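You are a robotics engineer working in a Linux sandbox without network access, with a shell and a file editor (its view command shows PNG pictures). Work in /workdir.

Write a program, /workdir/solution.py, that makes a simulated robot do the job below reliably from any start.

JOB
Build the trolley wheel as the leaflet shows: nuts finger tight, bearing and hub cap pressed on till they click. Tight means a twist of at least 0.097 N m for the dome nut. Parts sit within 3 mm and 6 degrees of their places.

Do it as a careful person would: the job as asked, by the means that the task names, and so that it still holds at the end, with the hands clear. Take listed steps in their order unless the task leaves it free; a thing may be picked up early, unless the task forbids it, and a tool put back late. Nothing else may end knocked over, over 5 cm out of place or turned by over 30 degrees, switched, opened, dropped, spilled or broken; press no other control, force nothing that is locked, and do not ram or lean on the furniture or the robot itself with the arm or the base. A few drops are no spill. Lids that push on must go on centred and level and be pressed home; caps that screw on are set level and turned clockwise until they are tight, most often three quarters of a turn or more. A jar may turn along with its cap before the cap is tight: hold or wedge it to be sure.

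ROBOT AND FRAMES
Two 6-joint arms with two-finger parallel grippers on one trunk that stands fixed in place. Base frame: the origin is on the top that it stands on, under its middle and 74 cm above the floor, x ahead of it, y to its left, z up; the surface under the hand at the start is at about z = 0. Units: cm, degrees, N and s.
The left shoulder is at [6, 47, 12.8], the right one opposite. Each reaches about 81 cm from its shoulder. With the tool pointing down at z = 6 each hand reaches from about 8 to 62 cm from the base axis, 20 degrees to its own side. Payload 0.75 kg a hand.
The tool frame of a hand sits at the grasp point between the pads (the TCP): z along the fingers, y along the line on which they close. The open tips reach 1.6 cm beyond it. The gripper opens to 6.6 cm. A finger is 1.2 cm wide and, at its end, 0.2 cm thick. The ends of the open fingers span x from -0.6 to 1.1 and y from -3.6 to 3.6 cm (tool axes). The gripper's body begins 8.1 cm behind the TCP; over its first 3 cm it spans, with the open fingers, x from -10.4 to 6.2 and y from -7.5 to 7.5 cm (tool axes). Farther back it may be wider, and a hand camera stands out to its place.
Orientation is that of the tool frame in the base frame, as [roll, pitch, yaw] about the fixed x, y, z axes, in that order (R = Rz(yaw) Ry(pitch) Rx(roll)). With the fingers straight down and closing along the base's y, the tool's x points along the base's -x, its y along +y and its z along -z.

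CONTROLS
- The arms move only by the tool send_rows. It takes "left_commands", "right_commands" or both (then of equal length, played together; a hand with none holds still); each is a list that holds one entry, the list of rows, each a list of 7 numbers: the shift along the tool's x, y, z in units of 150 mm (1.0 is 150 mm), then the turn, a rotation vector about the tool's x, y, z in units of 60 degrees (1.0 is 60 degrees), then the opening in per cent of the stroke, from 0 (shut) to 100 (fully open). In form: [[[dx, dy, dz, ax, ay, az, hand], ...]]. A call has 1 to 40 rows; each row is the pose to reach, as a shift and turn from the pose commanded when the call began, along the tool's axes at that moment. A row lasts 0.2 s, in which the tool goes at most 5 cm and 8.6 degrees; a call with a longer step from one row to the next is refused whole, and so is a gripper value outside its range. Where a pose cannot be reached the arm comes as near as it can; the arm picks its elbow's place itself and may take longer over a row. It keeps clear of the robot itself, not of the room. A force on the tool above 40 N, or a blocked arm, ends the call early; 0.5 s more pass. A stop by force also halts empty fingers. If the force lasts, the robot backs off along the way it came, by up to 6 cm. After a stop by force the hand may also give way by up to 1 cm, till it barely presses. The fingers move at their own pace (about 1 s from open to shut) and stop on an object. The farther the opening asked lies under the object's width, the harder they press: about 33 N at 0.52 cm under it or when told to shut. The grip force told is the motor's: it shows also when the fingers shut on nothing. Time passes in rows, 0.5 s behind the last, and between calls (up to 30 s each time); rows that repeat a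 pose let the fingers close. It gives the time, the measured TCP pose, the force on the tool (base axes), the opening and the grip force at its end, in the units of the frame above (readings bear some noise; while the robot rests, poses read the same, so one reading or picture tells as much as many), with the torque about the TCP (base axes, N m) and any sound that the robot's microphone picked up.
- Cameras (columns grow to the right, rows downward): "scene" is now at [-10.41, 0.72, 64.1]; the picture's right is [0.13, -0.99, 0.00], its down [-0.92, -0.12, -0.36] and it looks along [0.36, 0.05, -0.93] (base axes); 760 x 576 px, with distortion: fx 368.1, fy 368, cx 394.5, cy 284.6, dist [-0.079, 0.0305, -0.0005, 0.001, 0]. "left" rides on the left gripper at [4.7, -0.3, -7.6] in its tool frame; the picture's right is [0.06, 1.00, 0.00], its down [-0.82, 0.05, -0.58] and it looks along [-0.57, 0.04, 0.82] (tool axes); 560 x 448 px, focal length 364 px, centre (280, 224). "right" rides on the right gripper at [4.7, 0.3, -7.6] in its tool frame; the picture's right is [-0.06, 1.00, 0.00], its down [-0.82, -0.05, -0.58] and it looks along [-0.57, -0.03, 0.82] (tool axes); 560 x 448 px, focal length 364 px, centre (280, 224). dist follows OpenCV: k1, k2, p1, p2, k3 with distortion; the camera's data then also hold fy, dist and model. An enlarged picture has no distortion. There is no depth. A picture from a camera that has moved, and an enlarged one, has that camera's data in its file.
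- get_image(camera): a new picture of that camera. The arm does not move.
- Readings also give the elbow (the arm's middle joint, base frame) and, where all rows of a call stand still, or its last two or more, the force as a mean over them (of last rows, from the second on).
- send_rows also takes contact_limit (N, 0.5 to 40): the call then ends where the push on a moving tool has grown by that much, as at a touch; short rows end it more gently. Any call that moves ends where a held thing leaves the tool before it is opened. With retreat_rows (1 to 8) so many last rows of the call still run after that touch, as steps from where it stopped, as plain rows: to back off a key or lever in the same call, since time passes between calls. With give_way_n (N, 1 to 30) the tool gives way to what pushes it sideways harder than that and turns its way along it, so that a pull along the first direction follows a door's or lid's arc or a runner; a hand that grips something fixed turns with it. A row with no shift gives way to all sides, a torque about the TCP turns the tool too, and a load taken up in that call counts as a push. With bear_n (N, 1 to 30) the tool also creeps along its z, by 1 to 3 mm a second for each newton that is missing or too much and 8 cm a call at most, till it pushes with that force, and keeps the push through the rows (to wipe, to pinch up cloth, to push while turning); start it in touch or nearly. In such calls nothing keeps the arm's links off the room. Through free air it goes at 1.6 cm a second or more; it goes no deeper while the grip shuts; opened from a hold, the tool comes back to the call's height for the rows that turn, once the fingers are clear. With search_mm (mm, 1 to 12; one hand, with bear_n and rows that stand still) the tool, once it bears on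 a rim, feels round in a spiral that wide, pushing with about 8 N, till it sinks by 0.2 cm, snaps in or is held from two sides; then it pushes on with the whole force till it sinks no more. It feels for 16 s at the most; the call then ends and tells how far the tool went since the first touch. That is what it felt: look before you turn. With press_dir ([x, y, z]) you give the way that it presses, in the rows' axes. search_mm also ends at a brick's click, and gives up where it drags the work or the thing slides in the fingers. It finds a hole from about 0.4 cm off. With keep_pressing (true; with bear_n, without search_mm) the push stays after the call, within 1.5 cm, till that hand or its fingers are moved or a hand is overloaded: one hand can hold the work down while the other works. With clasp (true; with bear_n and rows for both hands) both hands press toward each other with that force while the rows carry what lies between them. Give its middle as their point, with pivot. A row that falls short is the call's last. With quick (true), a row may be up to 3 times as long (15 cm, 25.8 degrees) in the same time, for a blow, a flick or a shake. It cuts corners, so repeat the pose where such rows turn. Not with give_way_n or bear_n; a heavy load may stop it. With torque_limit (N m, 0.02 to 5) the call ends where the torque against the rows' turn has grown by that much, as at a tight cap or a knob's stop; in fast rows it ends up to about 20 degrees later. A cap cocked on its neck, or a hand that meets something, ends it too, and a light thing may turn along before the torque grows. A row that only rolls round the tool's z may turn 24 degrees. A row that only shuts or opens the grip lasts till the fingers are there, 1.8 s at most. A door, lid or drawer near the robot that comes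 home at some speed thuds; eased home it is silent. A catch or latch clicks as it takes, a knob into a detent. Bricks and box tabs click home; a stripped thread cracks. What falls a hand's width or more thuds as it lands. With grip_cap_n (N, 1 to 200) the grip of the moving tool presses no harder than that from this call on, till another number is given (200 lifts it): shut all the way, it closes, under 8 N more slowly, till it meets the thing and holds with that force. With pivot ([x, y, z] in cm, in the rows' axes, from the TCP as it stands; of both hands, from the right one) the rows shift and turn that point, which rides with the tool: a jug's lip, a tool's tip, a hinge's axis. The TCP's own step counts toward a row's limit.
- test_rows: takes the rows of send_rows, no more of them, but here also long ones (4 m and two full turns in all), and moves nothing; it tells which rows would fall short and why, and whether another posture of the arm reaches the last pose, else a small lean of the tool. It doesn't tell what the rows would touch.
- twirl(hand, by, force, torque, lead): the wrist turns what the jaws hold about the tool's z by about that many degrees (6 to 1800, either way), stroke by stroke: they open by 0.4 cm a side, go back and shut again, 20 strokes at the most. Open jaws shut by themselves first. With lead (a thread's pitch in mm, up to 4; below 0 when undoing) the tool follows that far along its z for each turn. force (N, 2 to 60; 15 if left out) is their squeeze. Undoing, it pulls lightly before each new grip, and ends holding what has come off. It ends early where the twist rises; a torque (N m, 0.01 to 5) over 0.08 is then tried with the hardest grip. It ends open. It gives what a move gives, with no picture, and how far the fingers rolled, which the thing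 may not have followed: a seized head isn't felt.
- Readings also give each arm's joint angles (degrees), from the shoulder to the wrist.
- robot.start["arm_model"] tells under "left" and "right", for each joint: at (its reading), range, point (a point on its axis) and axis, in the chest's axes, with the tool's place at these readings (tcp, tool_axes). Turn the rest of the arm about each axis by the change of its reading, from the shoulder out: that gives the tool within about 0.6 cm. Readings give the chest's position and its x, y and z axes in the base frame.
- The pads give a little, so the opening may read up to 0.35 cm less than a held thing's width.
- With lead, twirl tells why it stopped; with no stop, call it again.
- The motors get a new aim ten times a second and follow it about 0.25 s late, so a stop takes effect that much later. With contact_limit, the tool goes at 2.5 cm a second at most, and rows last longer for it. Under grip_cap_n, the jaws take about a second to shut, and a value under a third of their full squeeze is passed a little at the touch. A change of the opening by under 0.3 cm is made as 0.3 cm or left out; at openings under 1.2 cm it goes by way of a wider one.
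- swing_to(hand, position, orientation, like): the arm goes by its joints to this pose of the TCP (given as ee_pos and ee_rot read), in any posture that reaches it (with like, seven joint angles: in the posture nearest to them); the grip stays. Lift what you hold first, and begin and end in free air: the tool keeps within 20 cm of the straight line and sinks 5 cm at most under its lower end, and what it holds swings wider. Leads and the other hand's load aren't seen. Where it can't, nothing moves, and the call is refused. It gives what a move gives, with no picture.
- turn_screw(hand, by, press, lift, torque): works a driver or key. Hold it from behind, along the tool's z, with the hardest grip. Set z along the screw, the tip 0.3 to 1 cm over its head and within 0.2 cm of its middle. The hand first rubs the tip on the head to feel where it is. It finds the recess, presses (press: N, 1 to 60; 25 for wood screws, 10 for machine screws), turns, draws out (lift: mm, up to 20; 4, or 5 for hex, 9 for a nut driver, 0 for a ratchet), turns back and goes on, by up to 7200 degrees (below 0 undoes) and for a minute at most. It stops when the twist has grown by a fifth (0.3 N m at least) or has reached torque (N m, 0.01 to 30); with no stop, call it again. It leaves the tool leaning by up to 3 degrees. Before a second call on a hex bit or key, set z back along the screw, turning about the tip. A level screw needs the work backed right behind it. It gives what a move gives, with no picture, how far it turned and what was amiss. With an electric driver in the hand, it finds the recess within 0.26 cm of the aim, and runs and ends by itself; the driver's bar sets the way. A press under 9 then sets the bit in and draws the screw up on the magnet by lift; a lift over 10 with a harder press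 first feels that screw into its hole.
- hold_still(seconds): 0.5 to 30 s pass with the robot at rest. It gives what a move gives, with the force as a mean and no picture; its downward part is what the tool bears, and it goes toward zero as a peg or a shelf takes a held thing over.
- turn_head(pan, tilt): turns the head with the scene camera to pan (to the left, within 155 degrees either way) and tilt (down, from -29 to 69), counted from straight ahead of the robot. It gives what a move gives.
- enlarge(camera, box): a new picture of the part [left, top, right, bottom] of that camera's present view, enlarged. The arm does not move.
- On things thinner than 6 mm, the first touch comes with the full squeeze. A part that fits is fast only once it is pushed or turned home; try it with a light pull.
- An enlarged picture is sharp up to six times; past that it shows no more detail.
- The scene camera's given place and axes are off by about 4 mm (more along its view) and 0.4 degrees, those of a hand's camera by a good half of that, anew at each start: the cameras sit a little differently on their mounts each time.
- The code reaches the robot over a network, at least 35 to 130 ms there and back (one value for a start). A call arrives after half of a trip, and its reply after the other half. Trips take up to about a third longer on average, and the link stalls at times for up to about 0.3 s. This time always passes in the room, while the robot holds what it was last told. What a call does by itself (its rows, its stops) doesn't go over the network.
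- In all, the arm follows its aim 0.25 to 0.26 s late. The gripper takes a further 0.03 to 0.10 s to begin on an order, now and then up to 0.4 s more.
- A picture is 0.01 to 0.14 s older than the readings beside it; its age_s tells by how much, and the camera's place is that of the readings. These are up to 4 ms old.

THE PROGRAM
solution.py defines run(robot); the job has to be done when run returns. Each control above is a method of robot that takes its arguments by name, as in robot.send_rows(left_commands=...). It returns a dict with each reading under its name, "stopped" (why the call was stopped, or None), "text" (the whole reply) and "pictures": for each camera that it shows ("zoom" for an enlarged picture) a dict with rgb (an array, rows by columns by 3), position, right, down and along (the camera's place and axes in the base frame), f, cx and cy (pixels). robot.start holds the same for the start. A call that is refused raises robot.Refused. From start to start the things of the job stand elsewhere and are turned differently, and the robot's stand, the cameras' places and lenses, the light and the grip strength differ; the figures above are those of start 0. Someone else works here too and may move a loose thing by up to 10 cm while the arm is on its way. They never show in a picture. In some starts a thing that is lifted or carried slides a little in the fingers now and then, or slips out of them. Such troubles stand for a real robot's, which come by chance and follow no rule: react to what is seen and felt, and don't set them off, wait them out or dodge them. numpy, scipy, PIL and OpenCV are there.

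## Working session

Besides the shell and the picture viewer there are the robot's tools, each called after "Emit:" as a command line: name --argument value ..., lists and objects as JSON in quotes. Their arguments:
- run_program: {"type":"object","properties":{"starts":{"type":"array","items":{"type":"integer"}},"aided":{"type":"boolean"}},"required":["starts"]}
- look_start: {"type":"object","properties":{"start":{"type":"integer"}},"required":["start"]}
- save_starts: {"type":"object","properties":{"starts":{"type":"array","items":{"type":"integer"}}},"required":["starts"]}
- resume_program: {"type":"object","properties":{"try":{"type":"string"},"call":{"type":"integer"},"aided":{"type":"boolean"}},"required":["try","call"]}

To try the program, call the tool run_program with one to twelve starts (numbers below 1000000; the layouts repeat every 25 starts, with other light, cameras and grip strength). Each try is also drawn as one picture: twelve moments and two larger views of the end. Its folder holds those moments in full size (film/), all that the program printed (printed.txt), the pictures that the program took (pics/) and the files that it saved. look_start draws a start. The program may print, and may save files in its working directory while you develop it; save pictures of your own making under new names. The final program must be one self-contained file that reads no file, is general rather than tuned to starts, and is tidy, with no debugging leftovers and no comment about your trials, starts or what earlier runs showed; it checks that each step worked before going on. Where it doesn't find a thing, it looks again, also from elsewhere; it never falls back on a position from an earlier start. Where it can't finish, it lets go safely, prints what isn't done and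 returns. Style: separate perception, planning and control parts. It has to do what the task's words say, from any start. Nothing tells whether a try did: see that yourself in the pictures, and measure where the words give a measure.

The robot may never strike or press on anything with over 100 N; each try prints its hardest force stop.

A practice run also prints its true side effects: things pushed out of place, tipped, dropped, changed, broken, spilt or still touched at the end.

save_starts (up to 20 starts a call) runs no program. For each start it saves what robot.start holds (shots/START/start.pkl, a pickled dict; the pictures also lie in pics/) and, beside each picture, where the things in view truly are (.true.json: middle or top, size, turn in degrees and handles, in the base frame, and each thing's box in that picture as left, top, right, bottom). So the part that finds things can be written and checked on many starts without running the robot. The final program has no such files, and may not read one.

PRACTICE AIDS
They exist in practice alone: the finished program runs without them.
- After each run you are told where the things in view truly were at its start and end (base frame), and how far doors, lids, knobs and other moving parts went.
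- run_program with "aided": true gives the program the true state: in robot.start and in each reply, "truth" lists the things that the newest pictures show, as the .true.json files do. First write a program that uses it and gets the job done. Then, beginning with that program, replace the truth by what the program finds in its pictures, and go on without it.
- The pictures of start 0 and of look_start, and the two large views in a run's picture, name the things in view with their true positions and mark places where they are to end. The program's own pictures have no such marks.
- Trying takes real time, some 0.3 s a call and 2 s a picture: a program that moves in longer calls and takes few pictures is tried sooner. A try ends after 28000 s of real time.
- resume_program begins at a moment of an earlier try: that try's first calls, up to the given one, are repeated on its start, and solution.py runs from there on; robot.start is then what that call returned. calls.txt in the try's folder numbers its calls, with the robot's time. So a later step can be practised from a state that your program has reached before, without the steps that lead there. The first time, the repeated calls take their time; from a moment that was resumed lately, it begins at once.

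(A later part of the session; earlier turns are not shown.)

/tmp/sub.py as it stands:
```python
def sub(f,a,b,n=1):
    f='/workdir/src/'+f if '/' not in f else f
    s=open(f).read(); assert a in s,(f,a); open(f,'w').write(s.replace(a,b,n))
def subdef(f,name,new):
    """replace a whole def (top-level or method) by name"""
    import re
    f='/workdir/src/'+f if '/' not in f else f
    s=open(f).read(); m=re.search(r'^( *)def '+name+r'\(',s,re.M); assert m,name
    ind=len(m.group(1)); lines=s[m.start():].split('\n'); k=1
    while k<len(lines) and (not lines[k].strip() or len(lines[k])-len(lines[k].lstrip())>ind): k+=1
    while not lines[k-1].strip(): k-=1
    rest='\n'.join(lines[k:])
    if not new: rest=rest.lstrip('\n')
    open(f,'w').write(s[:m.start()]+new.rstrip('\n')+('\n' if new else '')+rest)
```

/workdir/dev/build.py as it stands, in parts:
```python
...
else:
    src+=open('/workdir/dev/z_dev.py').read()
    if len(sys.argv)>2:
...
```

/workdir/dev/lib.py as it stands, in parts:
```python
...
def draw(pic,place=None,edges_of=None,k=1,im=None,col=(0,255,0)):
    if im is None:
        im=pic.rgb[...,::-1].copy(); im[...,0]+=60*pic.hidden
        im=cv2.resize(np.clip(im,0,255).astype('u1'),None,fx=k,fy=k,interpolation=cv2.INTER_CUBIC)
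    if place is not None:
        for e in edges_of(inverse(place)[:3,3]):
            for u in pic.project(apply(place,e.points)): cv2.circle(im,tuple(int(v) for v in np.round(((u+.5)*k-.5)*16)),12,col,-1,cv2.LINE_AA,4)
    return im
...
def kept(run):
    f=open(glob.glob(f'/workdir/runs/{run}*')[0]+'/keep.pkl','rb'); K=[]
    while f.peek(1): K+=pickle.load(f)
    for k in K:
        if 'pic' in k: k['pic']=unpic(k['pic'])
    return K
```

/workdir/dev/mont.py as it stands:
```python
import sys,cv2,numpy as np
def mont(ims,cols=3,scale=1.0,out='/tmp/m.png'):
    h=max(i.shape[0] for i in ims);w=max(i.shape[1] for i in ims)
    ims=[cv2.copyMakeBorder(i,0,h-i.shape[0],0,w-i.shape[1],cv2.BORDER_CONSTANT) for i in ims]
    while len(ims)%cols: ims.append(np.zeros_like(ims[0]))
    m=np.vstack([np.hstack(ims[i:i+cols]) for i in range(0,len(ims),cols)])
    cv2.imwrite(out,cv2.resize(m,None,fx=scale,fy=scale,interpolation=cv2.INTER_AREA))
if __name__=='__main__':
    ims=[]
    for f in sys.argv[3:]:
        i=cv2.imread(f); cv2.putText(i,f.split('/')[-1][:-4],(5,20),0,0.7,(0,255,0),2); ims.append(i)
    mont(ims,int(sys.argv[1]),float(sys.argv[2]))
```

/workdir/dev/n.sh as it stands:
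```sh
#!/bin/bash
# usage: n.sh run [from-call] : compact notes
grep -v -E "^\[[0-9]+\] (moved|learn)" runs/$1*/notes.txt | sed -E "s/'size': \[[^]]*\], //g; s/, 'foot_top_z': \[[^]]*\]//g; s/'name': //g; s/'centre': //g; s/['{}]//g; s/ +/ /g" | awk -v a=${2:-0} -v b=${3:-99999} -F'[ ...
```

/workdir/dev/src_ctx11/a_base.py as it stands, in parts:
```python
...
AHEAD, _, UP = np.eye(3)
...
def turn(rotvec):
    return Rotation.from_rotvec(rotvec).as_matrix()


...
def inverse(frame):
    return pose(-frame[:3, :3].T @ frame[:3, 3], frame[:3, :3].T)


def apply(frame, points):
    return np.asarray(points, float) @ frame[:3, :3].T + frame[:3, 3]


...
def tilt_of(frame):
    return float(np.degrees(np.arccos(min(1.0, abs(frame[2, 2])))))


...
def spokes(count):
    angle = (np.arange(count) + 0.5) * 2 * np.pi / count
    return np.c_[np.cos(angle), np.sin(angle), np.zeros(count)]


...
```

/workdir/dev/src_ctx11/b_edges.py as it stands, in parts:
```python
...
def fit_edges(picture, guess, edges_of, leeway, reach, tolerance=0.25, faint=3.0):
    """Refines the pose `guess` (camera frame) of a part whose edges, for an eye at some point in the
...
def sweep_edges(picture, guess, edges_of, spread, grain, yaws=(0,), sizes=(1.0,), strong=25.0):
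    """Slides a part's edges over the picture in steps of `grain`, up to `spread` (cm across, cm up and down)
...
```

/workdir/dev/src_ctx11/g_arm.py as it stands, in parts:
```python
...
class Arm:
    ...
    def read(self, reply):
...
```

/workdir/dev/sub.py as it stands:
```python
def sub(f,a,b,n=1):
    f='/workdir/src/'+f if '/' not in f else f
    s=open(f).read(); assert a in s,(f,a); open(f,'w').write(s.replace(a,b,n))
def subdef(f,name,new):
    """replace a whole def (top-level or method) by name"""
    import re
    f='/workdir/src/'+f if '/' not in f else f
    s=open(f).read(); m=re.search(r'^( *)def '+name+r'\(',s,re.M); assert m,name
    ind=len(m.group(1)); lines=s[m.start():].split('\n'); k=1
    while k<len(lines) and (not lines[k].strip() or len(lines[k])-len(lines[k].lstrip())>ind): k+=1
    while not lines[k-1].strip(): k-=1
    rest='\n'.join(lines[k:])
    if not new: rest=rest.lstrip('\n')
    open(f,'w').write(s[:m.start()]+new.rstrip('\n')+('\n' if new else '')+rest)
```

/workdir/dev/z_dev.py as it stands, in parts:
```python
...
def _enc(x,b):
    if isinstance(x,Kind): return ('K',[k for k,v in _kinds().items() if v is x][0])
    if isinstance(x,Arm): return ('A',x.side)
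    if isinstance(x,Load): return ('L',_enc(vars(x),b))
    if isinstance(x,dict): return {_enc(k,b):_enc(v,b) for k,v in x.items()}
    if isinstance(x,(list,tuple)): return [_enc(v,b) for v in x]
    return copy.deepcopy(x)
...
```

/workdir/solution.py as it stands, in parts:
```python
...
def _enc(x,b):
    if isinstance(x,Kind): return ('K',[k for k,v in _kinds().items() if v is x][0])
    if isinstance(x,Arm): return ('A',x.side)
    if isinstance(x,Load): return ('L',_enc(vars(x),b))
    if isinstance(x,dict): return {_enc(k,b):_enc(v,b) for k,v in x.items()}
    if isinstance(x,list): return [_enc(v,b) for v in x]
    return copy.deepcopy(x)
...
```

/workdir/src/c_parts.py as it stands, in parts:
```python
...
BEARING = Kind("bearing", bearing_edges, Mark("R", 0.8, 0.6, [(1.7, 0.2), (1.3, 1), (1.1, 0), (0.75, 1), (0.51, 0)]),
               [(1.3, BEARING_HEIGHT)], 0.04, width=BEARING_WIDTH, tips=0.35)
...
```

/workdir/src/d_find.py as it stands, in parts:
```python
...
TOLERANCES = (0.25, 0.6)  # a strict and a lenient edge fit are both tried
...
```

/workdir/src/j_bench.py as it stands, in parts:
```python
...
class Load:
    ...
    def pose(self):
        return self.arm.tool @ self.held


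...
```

Emit:
run_program --starts '[343,329,348,327,330,341]' --aided true

```text
start 343: the program crashed; ended at 603 s after 389 calls; force stops 0; side effects: none; picture: runs/061_start343/film.png
truly, at the start (base frame, cm): studded rim half middle [21.0, 1.2, 3.0], turned -69.0 degrees; trolley tyre middle [26.3, 25.8, 2.5], turned -92.0 degrees; outer rim half middle [25.3, -19.1, 2.0], turned -65.0 degrees; spacer tube middle [19.2, -34.9, 3.4], turned -114.0 degrees; dome nut middle [7.4, -11.5, 0.9], turned -108.0 degrees; dome nut middle [3.1, -21.1, 0.9], turned -98.0 degrees; dome nut middle [8.9, -23.6, 0.9], turned -122.0 degrees; dome nut middle [-1.3, -27.0, 0.9], turned -56.0 degrees; wheel bearing middle [8.8, -19.6, 0.4], turned -77.0 degrees; hub cap middle [10.1, -30.9, 0.7], turned -110.0 degrees; peg block middle [19.2, -34.9, 1.2], turned -114.0 degrees
truly, at the end (base frame, cm): studded rim half middle [19.5, 0.8, 3.0], turned -58.0 degrees; trolley tyre middle [19.5, 0.9, 2.6], turned 117.0 degrees; outer rim half middle [19.3, -1.3, 7.3], turned -59.0 degrees; spacer tube middle [19.2, -34.9, 3.4], turned -114.0 degrees; dome nut middle [7.4, -11.5, 0.9], turned -108.0 degrees; dome nut middle [3.1, -21.1, 0.9], turned -98.0 degrees; dome nut middle [8.9, -23.6, 0.9], turned -122.0 degrees; dome nut middle [-1.3, -27.0, 0.9], turned -56.0 degrees; wheel bearing middle [8.8, -19.6, 0.4], turned -77.0 degrees; hub cap middle [10.1, -30.9, 0.7], turned -110.0 degrees; peg block middle [19.2, -34.9, 1.2], turned -114.0 degrees; leaflet middle [49.8, -0.8, 13.3], turned -87.0 degrees
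_over_wheel(b.witness))
    ~~~~~~~~~^^^^^^^^^^^^^^^^^^^^^^^^^^^^^^^^^^^^^^
  File "solution.py", line 1775, in attempt
    raise Failure(failure)
<run_path>.Failure: the right hand has no room there

Traceback (most recent call last):
  File "solution.py", line 2318, in run
    def run(robot): devrun(robot,experiment)
                    ~~~~~~^^^^^^^^^^^^^^^^^^
  File "solution.py", line 2284, in devrun
    pickle.dump((st,_CK),open('ck.pkl','wb'))
    ~~~~~~~~~~~^^^^^^^^^^^^^^^^^^^^^^^^^^^^^^
_pickle.PicklingError: Can't pickle <class '<run_path>.Kind'>: import of module '<run_path>' failed

start 329: the program crashed; ended at 1799 s after 1216 calls; force stops 0; side effects: none; picture: runs/061_start329/film.png
truly, at the start (base frame, cm): studded rim half middle [18.1, 5.9, 3.0], turned 162.0 degrees; trolley tyre middle [21.6, -22.6, 2.5], turned 126.0 degrees; outer rim half middle [7.2, 25.2, 2.0], turned 169.0 degrees; spacer tube middle [19.7, 42.3, 3.4], turned 109.0 degrees; dome nut middle [34.2, 18.9, 0.9], turned 113.0 degrees; dome nut middle [28.6, 30.8, 0.9], turned 91.0 degrees; dome nut middle [30.2, 19.1, 0.9], turned 103.0 degrees; dome nut middle [34.7, 25.4, 0.9], turned 109.0 degrees; wheel bearing middle [17.5, 27.1, 0.4], turned 81.0 degrees; hub cap middle [29.3, 36.5, 0.7], turned 95.0 degrees; peg block middle [19.7, 42.3, 1.2], turned 109.0 degrees
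truly, at the end (base frame, cm): studded rim half middle [15.3, 8.7, 3.0], turned 150.0 degrees; trolley tyre middle [15.3, 8.7, 2.6], turned 17.0 degrees; outer rim half middle [15.4, 8.7, 4.6], turned 150.0 degrees; spacer tube middle [15.3, 8.7, 3.3], turned 63.0 degrees; dome nut middle [11.9, 10.7, 6.1], turned -134.0 degrees; dome nut middle [18.7, 6.8, 6.1], turned -103.0 degrees; dome nut middle [17.2, 12.1, 6.1], turned -28.0 degrees; dome nut middle [13.4, 5.3, 6.0], turned -166.0 degrees; wheel bearing middle [15.3, 5.9, 6.2], turned -167.0 degrees; hub cap middle [29.3, 36.5, 0.7], turned 95.0 degrees; peg block middle [19.8, 42.3, 1.2], turned 109.0 degrees
Traceback (most recent call last):
  File "solution.py", line 2318, in run
    def run(robot): devrun(robot,experiment)
                    ~~~~~~^^^^^^^^^^^^^^^^^^
  File "solution.py", line 2284, in devrun
    pickle.dump((st,_CK),open('ck.pkl','wb'))
    ~~~~~~~~~~~^^^^^^^^^^^^^^^^^^^^^^^^^^^^^^
_pickle.PicklingError: Can't pickle <class '<run_path>.Kind'>: import of module '<run_path>' failed

start 348: the program crashed; ended at 1340 s after 947 calls; force stops 0; side effects: none; picture: runs/061_start348/film.png
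truly, at the start (base frame, cm): studded rim half middle [21.3, -1.9, 3.0], turned -9.0 degrees; trolley tyre middle [8.3, 20.7, 2.5], turned -88.0 degrees; outer rim half middle [25.6, -21.0, 2.0], turned -67.0 degrees; spacer tube middle [31.2, -34.9, 3.4], turned -90.0 degrees; dome nut middle [12.7, -21.9, 0.9], turned -100.0 degrees; dome nut middle [0.3, -19.0, 0.9], turned -60.0 degrees; dome nut middle [12.4, -17.2, 0.9], turned -94.0 degrees; dome nut middle [3.1, -24.5, 0.9], turned -78.0 degrees; wheel bearing middle [7.4, -12.2, 0.4], turned -88.0 degrees; hub cap middle [8.2, -30.1, 0.7], turned -107.0 degrees; peg block middle [31.2, -34.9, 1.2], turned -90.0 degrees; leaflet middle [48.4, -5.2, 13.3], turned -93.0 degrees
truly, at the end (base frame, cm): studded rim half middle [21.2, -3.9, 3.0], turned -13.0 degrees; trolley tyre middle [21.3, -3.9, 2.6], turned -140.0 degrees; outer rim half middle [21.3, -3.9, 4.6], turned -103.0 degrees; spacer tube middle [21.3, -3.9, 3.3], turned -32.0 degrees; dome nut middle [25.0, -4.7, 6.0], turned 18.0 degrees; dome nut middle [20.4, -7.7, 6.1], turned 21.0 degrees; dome nut middle [22.1, -0.1, 6.1], turned 34.0 degrees; dome nut middle [17.4, -3.0, 6.1], turned 38.0 degrees; wheel bearing middle [26.0, -4.3, 6.5], turned -99.0 degrees; hub cap middle [8.2, -30.1, 0.7], turned -107.0 degrees; peg block middle [31.2, -34.9, 1.2], turned -90.0 degrees
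Traceback (most recent call last):
  File "solution.py", line 2318, in run
    def run(robot): devrun(robot,experiment)
                    ~~~~~~^^^^^^^^^^^^^^^^^^
  File "solution.py", line 2284, in devrun
    pickle.dump((st,_CK),open('ck.pkl','wb'))
    ~~~~~~~~~~~^^^^^^^^^^^^^^^^^^^^^^^^^^^^^^
_pickle.PicklingError: Can't pickle <class '<run_path>.Kind'>: import of module '<run_path>' failed

start 327: the program crashed; ended at 1040 s after 657 calls; force stops 0; side effects: none; picture: runs/061_start327/film.png
truly, at the start (base frame, cm): studded rim half middle [19.0, -0.1, 3.0], turned -24.0 degrees; trolley tyre middle [22.9, 27.3, 2.5], turned -119.0 degrees; outer rim half middle [25.8, -22.7, 2.0], turned -44.0 degrees; spacer tube middle [34.9, -36.5, 3.4], turned -58.0 degrees; dome nut middle [6.6, -20.7, 0.9], turned -61.0 degrees; dome nut middle [0.1, -19.3, 0.9], turned -58.0 degrees; dome nut middle [7.4, -15.0, 0.9], turned -110.0 degrees; dome nut middle [2.5, -32.2, 0.9], turned -90.0 degrees; wheel bearing middle [2.4, -9.7, 0.4], turned -87.0 degrees; hub cap middle [13.1, -28.6, 0.7], turned -87.0 degrees; leaflet middle [51.9, 7.3, 13.3], turned -87.0 degrees; peg block middle [34.9, -36.5, 1.2], turned -58.0 degrees
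truly, at the end (base frame, cm): studded rim half middle [12.8, -13.0, 3.0], turned -31.0 degrees; trolley tyre middle [13.0, -13.0, 3.3], turned 172.0 degrees; outer rim half middle [26.0, -22.9, 2.0], turned -45.0 degrees; spacer tube middle [34.9, -36.5, 3.4], turned -58.0 degrees; dome nut middle [6.6, -20.7, 0.9], turned -61.0 degrees; dome nut middle [0.1, -19.3, 0.9], turned -58.0 degrees; dome nut middle [2.5, -32.2, 0.9], turned -90.0 degrees; wheel bearing middle [2.4, -9.7, 0.4], turned -87.0 degrees; hub cap middle [13.1, -28.6, 0.7], turned -87.0 degrees; peg block middle [34.9, -36.5, 1.2], turned -58.0 degrees
y", line 2310, in experiment
    b.attempt(b.fit_tyre)
    ~~~~~~~~~^^^^^^^^^^^^
  File "solution.py", line 1775, in attempt
    raise Failure(failure)
<run_path>.Failure: the tyre does not sit right

Traceback (most recent call last):
  File "solution.py", line 2318, in run
    def run(robot): devrun(robot,experiment)
                    ~~~~~~^^^^^^^^^^^^^^^^^^
  File "solution.py", line 2284, in devrun
    pickle.dump((st,_CK),open('ck.pkl','wb'))
    ~~~~~~~~~~~^^^^^^^^^^^^^^^^^^^^^^^^^^^^^^
_pickle.PicklingError: Can't pickle <class '<run_path>.Kind'>: import of module '<run_path>' failed

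start 330: the program crashed; ended at 1763 s after 1195 calls; force stops 0; side effects: trolley bearing on the floor; picture: runs/061_start330/film.png
truly, at the start (base frame, cm): studded rim half middle [13.8, -10.4, 3.0], turned -37.0 degrees; trolley tyre middle [22.4, 18.7, 2.5], turned -68.0 degrees; outer rim half middle [25.3, -32.4, 2.0], turned -64.0 degrees; spacer tube middle [28.2, -45.2, 3.4], turned -105.0 degrees; dome nut middle [1.8, -14.5, 0.9], turned -84.0 degrees; dome nut middle [12.1, -31.4, 0.9], turned -108.0 degrees; dome nut middle [9.1, -22.7, 0.9], turned -100.0 degrees; dome nut middle [8.2, -28.1, 0.9], turned -74.0 degrees; wheel bearing middle [13.2, -26.5, 0.4], turned -108.0 degrees; hub cap middle [2.3, -25.6, 0.7], turned -96.0 degrees; peg block middle [28.2, -45.2, 1.2], turned -105.0 degrees; leaflet middle [50.5, -12.4, 13.3], turned -86.0 degrees
truly, at the end (base frame, cm): studded rim half middle [13.5, -10.5, 3.0], turned -39.0 degrees; trolley tyre middle [13.5, -10.5, 2.6], turned 61.0 degrees; outer rim half middle [13.5, -10.5, 4.6], turned -39.0 degrees; spacer tube middle [13.5, -10.5, 3.3], turned -7.0 degrees; dome nut middle [11.0, -13.6, 6.1], turned -158.0 degrees; dome nut middle [16.5, -13.0, 6.1], turned 24.0 degrees; dome nut middle [15.9, -7.5, 6.1], turned 23.0 degrees; dome nut middle [10.5, -8.1, 6.0], turned 99.0 degrees; hub cap middle [2.3, -25.6, 0.7], turned -96.0 degrees; peg block middle [28.3, -45.2, 1.2], turned -105.0 degrees; leaflet middle [50.5, -12.4, 13.3], turned -86.0 degrees
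Traceback (most recent call last):
  File "solution.py", line 2318, in run
    def run(robot): devrun(robot,experiment)
                    ~~~~~~^^^^^^^^^^^^^^^^^^
  File "solution.py", line 2284, in devrun
    pickle.dump((st,_CK),open('ck.pkl','wb'))
    ~~~~~~~~~~~^^^^^^^^^^^^^^^^^^^^^^^^^^^^^^
_pickle.PicklingError: Can't pickle <class '<run_path>.Kind'>: import of module '<run_path>' failed

start 341: the program crashed; ended at 1606 s after 1138 calls; force stops 0; side effects: none; picture: runs/061_start341/film.png
truly, at the start (base frame, cm): studded rim half middle [17.6, 0.1, 3.0], turned -55.0 degrees; trolley tyre middle [10.1, 23.1, 2.5], turned -107.0 degrees; outer rim half middle [23.2, -21.3, 2.0], turned -46.0 degrees; spacer tube middle [21.2, -37.5, 3.4], turned -98.0 degrees; dome nut middle [-0.3, -11.8, 0.9], turned -87.0 degrees; dome nut middle [4.0, -17.8, 0.9], turned -108.0 degrees; dome nut middle [4.3, -27.3, 0.9], turned -79.0 degrees; dome nut middle [-0.5, -19.1, 0.9], turned -76.0 degrees; wheel bearing middle [8.5, -16.8, 0.4], turned -106.0 degrees; hub cap middle [10.2, -25.7, 0.7], turned -63.0 degrees; peg block middle [21.2, -37.5, 1.2], turned -98.0 degrees; leaflet middle [48.1, 9.9, 13.3], turned -82.0 degrees
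truly, at the end (base frame, cm): studded rim half middle [16.8, -3.3, 3.0], turned -64.0 degrees; trolley tyre middle [16.8, -3.3, 2.6], turned 97.0 degrees; outer rim half middle [16.8, -3.3, 4.6], turned -63.0 degrees; spacer tube middle [16.8, -3.2, 3.3], turned -58.0 degrees; dome nut middle [15.1, 0.2, 6.1], turned 133.0 degrees; dome nut middle [13.3, -5.0, 6.1], turned 134.0 degrees; dome nut middle [20.3, -1.6, 6.1], turned -16.0 degrees; dome nut middle [18.5, -6.8, 6.1], turned -62.0 degrees; wheel bearing middle [13.1, -18.0, 0.4], turned -104.0 degrees; hub cap middle [10.2, -25.7, 0.7], turned -63.0 degrees; peg block middle [21.1, -37.5, 1.2], turned -98.0 degrees; leaflet middle [48.1, 9.9, 13.3], turned -82.0 degrees
done
Traceback (most recent call last):
  File "solution.py", line 2318, in run
    def run(robot): devrun(robot,experiment)
                    ~~~~~~^^^^^^^^^^^^^^^^^^
  File "solution.py", line 2284, in devrun
    pickle.dump((st,_CK),open('ck.pkl','wb'))
    ~~~~~~~~~~~^^^^^^^^^^^^^^^^^^^^^^^^^^^^^^
_pickle.PicklingError: Can't pickle <class '<run_path>.Kind'>: import of module '<run_path>' failed
```

```bash
cd /workdir && python3 - <<'E'
import sys; sys.path.insert(0,'dev')
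from sub import *
s=open('dev/z_dev.py').read()
if "isinstance(x,(list,tuple))" not in s:
    sub('/workdir/dev/z_dev.py',"    if isinstance(x,list): return [_enc(v,b) for v in x]","    if isinstance(x,(list,tuple)): return [_enc(v,b) for v in x]")
E
for s in 343 327; do echo == $s; grep "DROP\|askew\|\] true\|retrieved\|FAILURE\|in place\|seated\|tyre down\|grabbed" runs/061_start$s/notes.txt | sed 's/  */ /g' | cut -c1-170 | head -60; done
```

```text
== 343
[61] grabbed tyre [ 0.26 -7.42 3.79] 5.11
[65] DROP tyre 10.5 [22.66 11.38 9.32]
[75] askew tyre 0.77 210 [21.65 9.35 5.08] 22.29
[75] true [([21.6, 9.6, 5.4], 23)] [21.6 0.94] 22.72
[78] askew tyre 0.66 52 [21.9 9.46 5.41] 22.43
[78] true [([21.6, 9.6, 5.4], 23)] [21.6 0.94] 22.72
[93] retrieved [-0.1 -0. -0.14 -0. -0. 0.01] 5.11
[135] grabbed tyre [ 0.32 -7.42 3.87] 5.11
[138] DROP tyre 1.77 [21.95 1.72 9.12]
[149] askew tyre 0.75 185 [20.37 -0.28 1.96] 0.48
[149] true [([20.5, 0.2, 2.6], 0)] [21.48 0.01] 21.96
[152] askew tyre 0.58 47 [20.67 -0.05 2.49] 1.85
[152] true [([20.5, 0.2, 2.6], 0)] [21.48 0.01] 21.96
[163] retrieved [-0.63 -0.79 3.61 -0.04 -0. -0.01] 0.0
[163] FAILURE the fingers missed the tyre
[173] askew tyre 0.76 196 [22.55 0.93 1.98] 0.12
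[173] true [([22.6, 1.3, 2.6], 0)] [21.48 0.01] 21.96
[176] askew tyre 0.71 52 [22.94 1.02 2.41] 0.15
[176] true [([22.6, 1.3, 2.6], 0)] [21.48 0.01] 21.96
[186] retrieved [ 0.64 -0.08 3.67 -0.03 -0.03 0.01] 0.0
[186] FAILURE the fingers missed the tyre
[196] askew tyre 0.75 184 [20.25 -0.95 1.98] 0.59
[196] true [([20.3, -0.5, 2.6], 0)] [21.48 0.01] 21.96
[199] askew tyre 0.74 51 [20.68 -0.8 2.66] 2.15
[199] true [([20.3, -0.5, 2.6], 0)] [21.48 0.01] 21.96
[215] retrieved [ 0.07 -0.07 0.07 -0. 0. -0.01] 5.34
[251] grabbed tyre [ 0.26 -7.42 3.8 ] 5.11
[272] tyre down [ 0.07 0.04 0.54 -0.01 -0. -0. ]
[280] seated tyre [[-0. 0. 1. ]
[291] grabbed outer half [0.34 0. 4.54] 3.35
[294] DROP outer half 1.65 [20.09 -1.14 9.39]
[304] askew outer half 0.99 290 [19.9 -0.81 7.92] 3.33
[304] true [([19.3, -0.5, 7.9], 3)] [20.13 0.51] 32.36
[307] askew outer half 0.91 235 [19.97 -0.78 7.88] 3.58
[307] true [([19.3, -0.5, 7.9], 3)] [20.13 0.51] 32.36
[320] retrieved [0.07 0.04 0.08 0. 0. 0. ] 3.35
[347] grabbed outer half [0.27 0. 4.4 ] 3.35
[350] DROP outer half 2.5 [20.49 -2.05 7.8 ]
[362] askew outer half 0.97 294 [19.98 -1.67 7.27] 25.33
[362] true [([19.3, -1.3, 7.3], 26)] [20.22 0.43] 32.13
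[362] FAILURE the right hand has no room there
[371] askew outer half 0.89 270 [20.01 -1.63 7.28] 25.35
[371] true [([19.3, -1.3, 7.3], 26)] [20.22 0.43] 32.13
[371] FAILURE the right hand has no room there
[380] askew outer half 0.97 294 [19.99 -1.65 7.24] 25.27
[380] true [([19.3, -1.3, 7.3], 26)] [20.22 0.43] 32.13
[380] FAILURE the right hand has no room there
[389] askew outer half 0.97 294 [19.95 -1.66 7.27] 25.45
[389] true [([19.3, -1.3, 7.3], 26)] [20.22 0.43] 32.13
[389] FAILURE the right hand has no room there
== 327
[56] grabbed tyre [ 0.38 -7.42 3.96] 5.17
[59] DROP tyre 11.92 [26.24 11.02 9.59]
[67] askew tyre 0.92 220 [24.39 9.03 2.23] 0.6
[67] true [([22.8, 8.7, 2.5], 0)] [20.61 0.52] -21.0
[70] askew tyre 0.65 51 [24.51 9.24 2.41] 0.4
[70] true [([22.8, 8.7, 2.5], 0)] [20.61 0.52] -21.0
[84] retrieved [-0. -0.05 -0.1 -0. -0. -0. ] 5.17
[119] grabbed tyre [ 0.25 -7.42 3.99] 5.13
[123] DROP tyre 11.8 [19.68 3.64 9.19]
[135] askew tyre 0.83 210 [19.25 0.39 5.03] 21.06
[135] true [([17.4, 0.0, 5.3], 22)] [16.87 -7.83] -23.03
[138] askew tyre 0.58 45 [19.44 0.49 5.35] 22.59
[138] true [([17.4, 0.0, 5.3], 22)] [16.87 -7.83] -23.03
[152] retrieved [-0.01 -0.01 -0.03 -0. 0. 0.01] 5.09
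[180] grabbed tyre [ 0.23 -7.42 3.96] 5.09
[193] tyre down [-0.06 -0.31 0.91 -0.02 0. -0. ]
[201] seated tyre [[ 0.07 0.09 0.99]
[221] seated tyre [[ 0.06 0.09 0.99]
[241] seated tyre [[ 0.06 0.09 0.99]
[256] FAILURE the tyre does not sit right
[263] askew tyre 0.75 190 [ 14.55 -12.26 2.88] 6.56
[263] true [([13.6, -12.1, 3.3], 6)] [ 14.64 -12.44] -30.07
[266] askew tyre 0.46 44 [ 14.48 -12.2 2.48] 10.01
[266] true [([13.6, -12.1, 3.3], 6)] [ 14.64 -12.44] -30.07
[282] retrieved [ 0.04 -0.05 -0.11 -0. -0. 0. ] 5.09
[310] grabbed tyre [0.3 7.42 3.89] 5.13
[323] tyre down [ 0.06 0.03 0.55 0. -0. -0. ]
[331] seated tyre [[ 0.05 0.09 0.99]
[354] seated tyre [[ 0.07 0.07 0.99]
[374] seated tyre [[ 0.05 0.08 1. ]
[389] FAILURE the tyre does not sit right
[396] askew tyre 0.7 179 [ 14.41 -12.52 2.86] 6.5
[396] true [([13.4, -12.4, 3.3], 6)] [ 14.31 -12.72] -30.67
[399] askew tyre 0.43 42 [ 14.2 -12.36 2.16] 11.93
[399] true [([13.4, -12.4, 3.3], 6)] [ 14.31 -12.72] -30.67
[413] retrieved [-0.04 0.09 -0.02 0. -0. -0.01] 5.17
[439] grabbed tyre [0.22 7.42 4.08] 5.09
[453] tyre down [ 0.05 -0.02 0.41 0. 0. -0. ]
[461] seated tyre [[ 0.06 0.09 0.99]
[484] seated tyre [[ 0.07 0.07 1. ]
[504] seated tyre [[ 0.07 0.07 1. ]
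[519] FAILURE the tyre does not sit right
[526] askew tyre 0.68 173 [ 14.14 -12.66 2.86] 6.04
[526] true [([13.1, -12.5, 3.2], 6)] [ 14. -12.87] -30.02
[529] askew tyre 0.27 43 [ 12.97 -12.15 0.75] 13.02
[529] true [([13.1, -12.5, 3.2], 6)] [ 14. -12.87] -30.02
[542] retrieved [-0.05 0.07 0.05 -0. 0. -0.01] 5.09
[570] grabbed tyre [0.25 7.42 3.93] 5.17
[589] tyre down [ 0.06 0.1 0.59 0.01 0. -0.01]
[597] seated tyre [[ 0.05 0.09 0.99]
[620] seated tyre [[ 0.06 0.08 0.99]
[640] seated tyre [[ 0.07 0.08 0.99]
[657] FAILURE the tyre does not sit right
```

View /workdir/runs/061_start327/film.png

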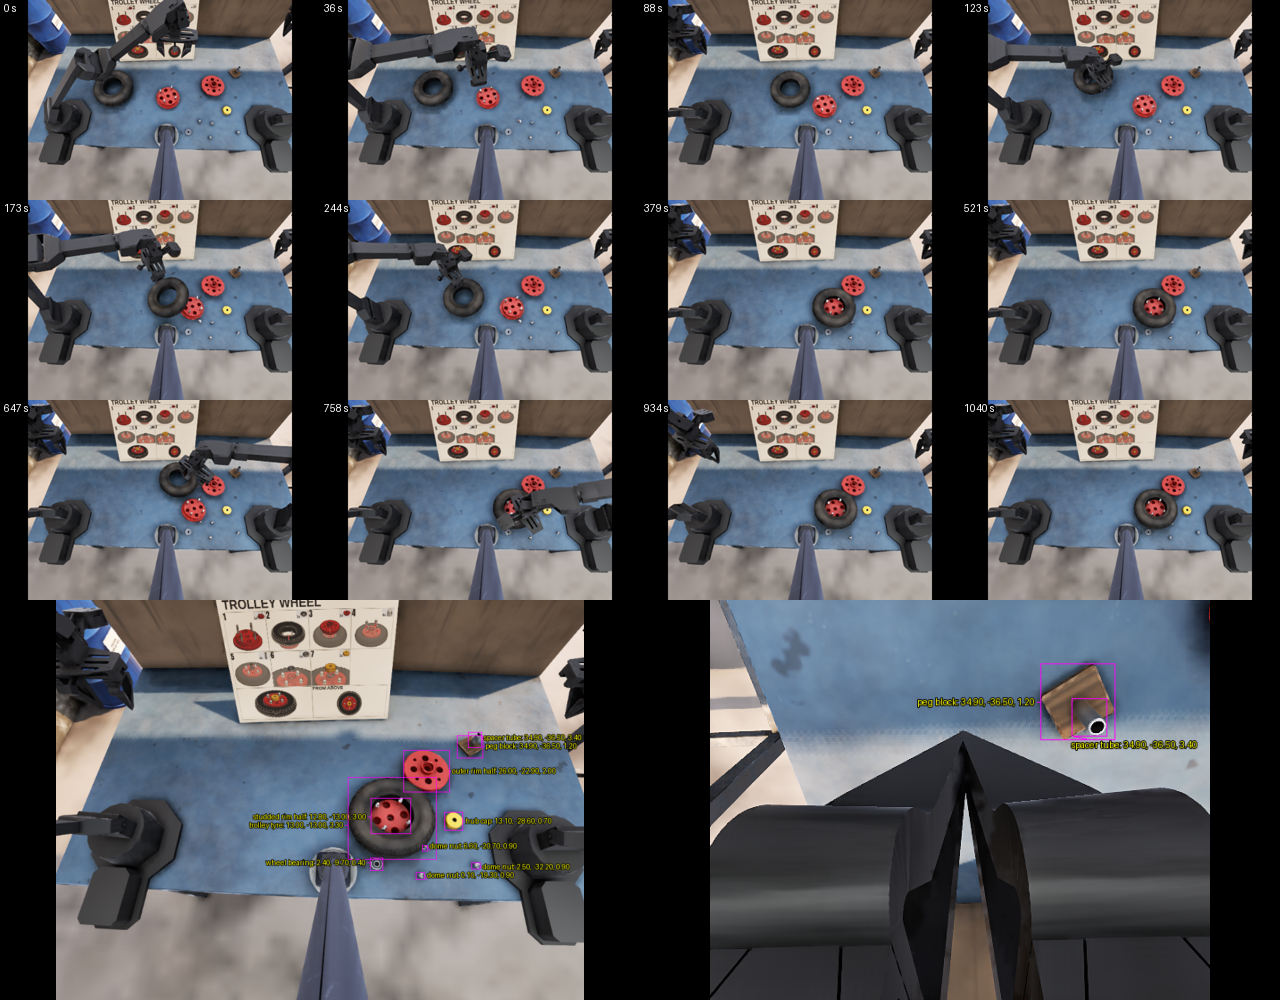

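```bash
cd /workdir && for s in 329 348 330 341; do echo == $s; grep "DROP\|askew\|\] true\|retrieved\|FAILURE" runs/061_start$s/notes.txt | sed 's/  */ /g' | awk '/DROP bearing/{p=1} p||/FAILURE/' | cut -c1-110 | head -40; done; W=150 dev/n.sh 061_start343 150 163 | head; grep "^\[1[56][0-9]\] moved" runs/061_start343/notes.txt | sed 's/  */ /g' | cut -c1-130 | head -12
```

```text
== 329
[221] FAILURE the left arm was stopped: stopped in row 8 (left hand): the held thing left the tool; the comman
[398] FAILURE the dome nut has slid in the fingers
[845] DROP bearing 6.11 [14.49 2.33 13.41]
[855] askew bearing 0.84 114 [14.66 2.23 5.58] 4.85
[855] true [([14.4, 2.6, 5.6], 4)] [15.61 8.34] -29.24
[858] askew bearing 0.88 119 [14.57 2.27 5.41] 3.47
[858] true [([14.4, 2.6, 5.6], 4)] [15.61 8.34] -29.24
[865] retrieved [-0.03 0.01 -0.11 0. -0. -0. ] 2.48
[892] DROP bearing 6.84 [14.1 1.62 8.43]
[904] askew bearing 0.82 112 [14.25 1.43 5.31] 3.55
[904] true [([14.0, 2.0, 5.5], 4)] [15.57 8.3 ] -29.27
[907] askew bearing 0.85 116 [14.15 1.67 5.38] 3.71
[907] true [([14.0, 2.0, 5.5], 4)] [15.57 8.3 ] -29.27
[914] retrieved [ 0.04 -0.01 -0.1 -0. -0. -0. ] 2.44
[939] DROP bearing 3.72 [16.28 11.92 8.22]
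[951] askew bearing 0.88 119 [14. 12.52 5.41] 0.82
[951] true [([13.8, 13.0, 5.6], 180)] [15.55 8.27] -29.23
[954] askew bearing 0.87 118 [14.07 12.58 5.6 ] 0.13
[954] true [([13.8, 13.0, 5.6], 180)] [15.55 8.27] -29.23
[961] retrieved [-0. -0.02 -0.08 0. -0. -0. ] 2.46
[990] DROP bearing 4.86 [12.83 4.27 12.93]
[1000] askew bearing 0.83 113 [11.97 3.06 5.68] 5.44
[1000] true [([11.7, 3.5, 5.6], 4)] [15.58 8.27] -29.21
[1003] askew bearing 0.82 112 [11.88 3.09 5.33] 3.56
[1003] true [([11.7, 3.5, 5.6], 4)] [15.58 8.27] -29.21
[1010] retrieved [-0.08 0.03 -0.09 0. 0. -0. ] 2.48
[1035] DROP bearing 2.6 [15.55 5.65 11.49]
[1045] askew bearing 0.43 59 [15.75 6.9 1.59] 19.61
[1045] true [([15.3, 5.9, 6.2], 35)] [15.62 8.25] -29.16
[1210] FAILURE no bearing was found
== 348
[769] DROP bearing 5.5 [26.44 -3.89 13.31]
[779] askew bearing 0.42 57 [20.59 -4.51 9.34] 2.27
[779] true [([26.0, -4.3, 6.5], 57)] [20.97 -3.41] -11.79
[941] FAILURE no bearing was found
== 330
[762] FAILURE the dome nut does not show in the fingers
[956] DROP bearing 6.89 [ 7.75 -6.04 13.28]
[966] askew bearing 0.9 123 [ 8.82 -6.29 5.82] 5.59
[966] true [([9.0, -6.6, 5.6], 176)] [ 13.31 -10.11] -39.9
[969] askew bearing 0.87 118 [ 8.73 -6.29 5.47] 3.69
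[969] true [([9.0, -6.6, 5.6], 176)] [ 13.31 -10.11] -39.9
[978] retrieved [-0.02 0. 0.03 -0. -0. 0. ] 2.46
[1013] DROP bearing 5.13 [16.09 -5.81 10.03]
[1025] askew bearing 0.38 51 [ 12.78 -10.77 7.74] 19.7
[1025] true [([493.9, 179.2, -73.6], 180)] [ 13.23 -10.06] -39.75
[1189] FAILURE no bearing was found
== 341
[845] DROP bearing 1.3 [17. -3.14 7.96]
[857] askew bearing 0.83 113 [16.92 -3.23 6.64] 2.68
[857] true [([17.9, -3.3, 7.0], 0)] [15.73 -3.41] 27.19
[860] askew bearing 0.79 108 [16.88 -3.36 6.89] 0.12
[860] true [([17.9, -3.3, 7.0], 0)] [15.73 -3.41] 27.19
[871] retrieved [-0.03 0.03 -0.03 0. -0. 0. ] 2.47
[900] DROP bearing 7.05 [ 8.73 -3.27 12.61]
[910] askew bearing 0.82 112 [ 8.83 -3.33 5.33] 3.1
[910] true [([9.9, -3.3, 5.5], 3)] [15.79 -3.32] 27.15
[913] askew bearing 0.82 112 [ 8.84 -3.34 5.42] 2.97
[913] true [([9.9, -3.3, 5.5], 3)] [15.79 -3.32] 27.15
[920] retrieved [-0. 0.03 -0.14 -0. 0. 0. ] 2.47
[945] DROP bearing 6.13 [ 9.69 -3.02 12.78]
[955] askew bearing 0.9 122 [ 9.6 -2.76 5.25] 4.79
[955] true [([10.7, -2.9, 5.6], 4)] [15.81 -3.34] 27.13
[958] askew bearing 0.84 114 [ 9.69 -2.87 5.5 ] 3.14
[958] true [([10.7, -2.9, 5.6], 4)] [15.81 -3.34] 27.13
[969] retrieved [ 0.07 -0.02 0.01 -0. 0. 0. ] 2.47
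[997] DROP bearing 1.21 [15.69 -2.11 13.69]
[1007] askew bearing 0.84 114 [15.82 -1.94 6.61] 3.09
[1007] true [([16.8, -2.1, 7.0], 0)] [15.79 -3.31] 27.13
[1010] askew bearing 0.82 111 [15.84 -2.15 6.89] 0.33
[1010] true [([16.8, -2.1, 7.0], 0)] [15.79 -3.31] 27.13
[1021] retrieved [-0.06 0.01 0.08 -0. 0. 0. ] 2.47
[1046] DROP bearing 7.87 [23.6 -2.21 9.33]
[1058] askew bearing 0.4 55 [18.22 -5.96 0.89] 28.71
[1058] true [([30.0, 0.0, 0.4], 180)] [15.8 -3.28] 27.18
[1106] DROP bearing 1.24 [15.12 -2.25 12.96]
[1116] askew bearing 0.82 111 [15.19 -2.25 7.27] 3.02
[1116] true [([16.2, -2.1, 7.0], 180)] [15.79 -3.29] 27.2
[1119] askew bearing 0.84 114 [15.24 -2.09 6.98] 0.36
[1119] true [([16.2, -2.1, 7.0], 180)] [15.79 -3.29] 27.2
[1126] retrieved [ 0.02 -0.01 -0.2 0. 0. -0. ] 2.5
[150] chose 0.05 [26.94 3.23 8.32] 4.45 0.48
[152] askew tyre 0.58 47 [20.67 -0.05 2.49] 1.85
[152] true [([20.5, 0.2, 2.6], 0)] [21.48 0.01] 21.96
[162] touched down [-0.22 0.15 -3.57 0.03 0.01 0.01]
[163] retrieved [-0.63 -0.79 3.61 -0.04 -0. -0.01] 0.0
[163] FAILURE the fingers missed the tyre
[151] moved left [26.96 3.13 8.42] [ 0.02 -0.09 0.1 ] [-0.15 -0.49 0.36 0.09 -0.57 -0.21] [ -6.54 17.46 14.39 0.44 -33.19 4.64]
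[154] moved left [27.32 3.76 8.02] [ 0.04 -0.01 -0.04] [-0.22 -2.43 -0.32 -0.04 0.26 -0.19] [-0.61 -0.65 1.79 -0.13 -1.19 -0.86]
[155] moved left [27.34 3.56 7.47] [0.19 0.08 0.42] [ 0.24 -0.01 0.07 0.15 -0.39 0.31] [ 0.24 1.21 0.22 0.22 -0.88 0.28]
[156] moved left [27.31 3.53 8.11] [ 0.02 -0.23 0.05] [-0.11 -2.84 -0.1 0.11 0.1 0. ] [-0.05 -0.59 -0.17 0. 1. 0.06]
[157] moved left [27.37 3.51 7.46] [0.22 0.03 0.41] [ 0.29 0.01 0.35 -0.07 -0.75 0.37] [ 0.2 0.68 0.96 -0.02 -1.5 0.2 ]
[158] moved left [27.26 3.69 8.14] [-0.03 -0.08 0.08] [ 0.17 -2.52 0.02 -0.15 0.46 -0.04] [ 0. -0.76 0.11 -0.12 0.81 -0.05]
[159] moved left [27.31 3.46 7.48] [ 0.16 -0.02 0.42] [ 0.19 0.36 0.19 0.07 -0.47 0.86] [ 0.2 1.15 0.24 0.11 -1.06 0.26]
[160] moved left [27.3 3.45 7.47] [ 0.01 -0. 0.35] [ 0.14 0.51 0.19 0.04 -0.67 0.48] [ 0.02 0.25 0.31 0. -0.5 0.07]
[161] moved left [27.36 3.33 7.44] [ 0.07 -0.12 0.69] [ 0.14 0.83 0.31 -0.03 -0.55 0.54] [ 0.02 0.63 0.37 0. -0.69 0.02]
[162] moved left [27.38 3.3 7.43] [ 0.11 -0.15 1.04] [ 0.08 1.34 0.15 -0.28 -0.35 0.7 ] [ 0.06 0.96 0.48 -0.08 -0.57 0.13]
```

```bash
cd /workdir && cat > /tmp/t.py <<'E'
exec(open('dev/lib.py').read())
import time
def askew(picture, kind, point, spread, leans):
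    yaws, leeway, fits = np.arange(0, max(kind.symmetry, 1), 10), (0.5, 0.5, 1, 8, 8, 6 if kind.symmetry else 0.01), []
    for lean in leans:
        place = inverse(picture.camera) @ pose(point, turn(lean))
        for reach, grain in ((spread, 2 * kind.grain), (6 * kind.grain, kind.grain)):
            place = sweep_edges(picture, place, kind.edges, (reach, reach), grain, yaws, (0.93, 1, 1.07))[0]
            fits.append(fit_edges(picture, place, kind.edges, leeway, 2.5 * grain, max(TOLERANCES)))
            place = fits[-1].place
    return max(fits, key=lambda fit: fit.count)
ims=[]
for s in ('329','348','330','341'):
    for k in kept('061_start'+s):
        if k['tag']=='askew bearing' and k['spread']>2:
            tr=[(t['centre'],t['tilt']) for t in k['truth'] if 'bearing' in t['name']]
            if tr and min(tr[0][1],180-tr[0][1])<10 and tr[0][0][2]>3: continue
            t=time.time(); f=askew(k['pic'],BEARING,k['point'],8,[np.zeros(3), *np.radians(20) * spokes(8), *np.radians(50) * spokes(12)])
            print(s,k['call'],f.share,f.count,apply(f.pose,.4*UP),tilt_of(f.pose),tr,time.time()-t)
            ims.append(draw(k['pic'],f.place,BEARING.edges))
cv2.imwrite('/tmp/m.png',np.vstack([np.hstack(ims[:2]),np.hstack(ims[2:4])]))
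E
python3 /tmp/t.py
```

```text
329 1045 0.4338235294117647 59 [15.73  6.94  1.72] 19.905121044630818 [([15.3, 5.9, 6.2], 35)] 4.5466532707214355
348 779 0.4338235294117647 59 [20.59 -4.5   9.31] 2.6913926883602675 [([26.0, -4.3, 6.5], 57)] 4.513725996017456
330 1025 0.36764705882352944 50 [ 12.8  -10.74   7.82] 19.816987869743063 [([493.9, 179.2, -73.6], 180)] 4.156116008758545
341 1058 0.39705882352941174 54 [18.17 -6.02  1.16] 28.36291509065535 [([30.0, 0.0, 0.4], 180)] 3.8204915523529053
```

View /tmp/m.png

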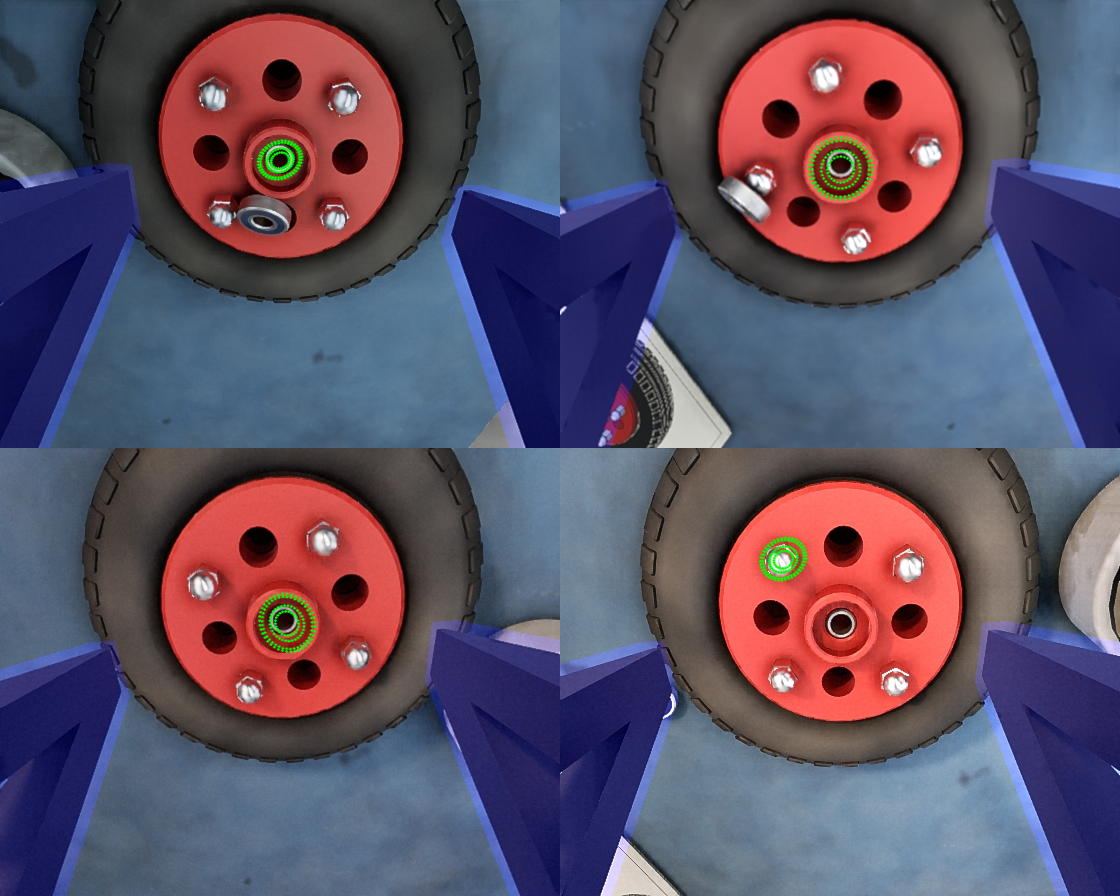

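```bash
cd /workdir && cat > /tmp/t.py <<'E'
exec(open('dev/lib.py').read())
import time
def askew(picture, kind, point, spread, leans,g):
    yaws, leeway, fits = np.arange(0, max(kind.symmetry, 1), 10), (0.5, 0.5, 1, 8, 8, 6 if kind.symmetry else 0.01), []
    for lean in leans:
        place = inverse(picture.camera) @ pose(point, turn(lean))
        for reach, grain in ((spread, g * kind.grain), (6 * kind.grain, kind.grain)):
            place = sweep_edges(picture, place, kind.edges, (reach, reach), grain, yaws, (0.93, 1, 1.07))[0]
            fits.append(fit_edges(picture, place, kind.edges, leeway, 2.5 * grain, max(TOLERANCES)))
            place = fits[-1].place
    return sorted(fits, key=lambda fit: -fit.count)
for s in ('329','348'):
    for k in kept('061_start'+s):
        if k['tag']=='askew bearing' and k['spread']>2:
            tr=[(t['centre'],t['tilt']) for t in k['truth'] if 'bearing' in t['name']]
            if tr and min(tr[0][1],180-tr[0][1])<10 and tr[0][0][2]>3: continue
            for g in (1,2):
              for L in ([np.zeros(3), *np.radians(20) * spokes(8), *np.radians(40) * spokes(16), *np.radians(60) * spokes(16)],[np.radians(a)*d for a in (0,15,30,45,60) for d in spokes(1+a//3)]):
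                t=time.time(); F=askew(k['pic'],BEARING,k['point'],8,L,g)
                print(s,g,len(L),tr,round(time.time()-t),[(round(f.share,2),apply(f.pose,.4*UP).round(1).tolist(),round(tilt_of(f.pose))) for f in F[:3]])
E
python3 /tmp/t.py
```

```text
329 1 41 [([15.3, 5.9, 6.2], 35)] 14 [(0.52, [15.5, 5.8, 6.9], 35), (0.51, [15.7, 5.1, 5.5], 35), (0.48, [15.5, 5.8, 6.9], 35)]
329 1 55 [([15.3, 5.9, 6.2], 35)] 18 [(0.54, [15.5, 5.8, 7.0], 38), (0.53, [15.6, 5.2, 5.7], 33), (0.53, [15.5, 5.7, 6.8], 38)]
329 2 41 [([15.3, 5.9, 6.2], 35)] 7 [(0.53, [15.6, 5.2, 5.8], 33), (0.53, [15.6, 5.3, 6.0], 33), (0.52, [15.6, 5.3, 6.0], 33)]
329 2 55 [([15.3, 5.9, 6.2], 35)] 14 [(0.53, [15.5, 5.8, 6.9], 35), (0.52, [15.5, 5.8, 6.9], 35), (0.52, [15.5, 5.8, 6.9], 35)]
348 1 41 [([26.0, -4.3, 6.5], 57)] 15 [(0.44, [20.7, -4.3, 9.3], 39), (0.43, [20.6, -4.5, 9.3], 2), (0.4, [20.8, -4.3, 9.2], 38)]
348 1 55 [([26.0, -4.3, 6.5], 57)] 19 [(0.44, [20.6, -4.4, 9.1], 9), (0.43, [20.6, -4.5, 9.3], 2), (0.43, [20.7, -4.3, 8.9], 11)]
348 2 41 [([26.0, -4.3, 6.5], 57)] 8 [(0.45, [23.4, 1.6, 4.7], 59), (0.43, [20.6, -4.5, 9.3], 3), (0.42, [20.7, -4.2, 9.1], 37)]
348 2 55 [([26.0, -4.3, 6.5], 57)] 10 [(0.46, [23.4, 1.6, 4.7], 58), (0.43, [20.6, -4.5, 9.3], 3), (0.43, [20.7, -4.2, 8.7], 13)]
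```

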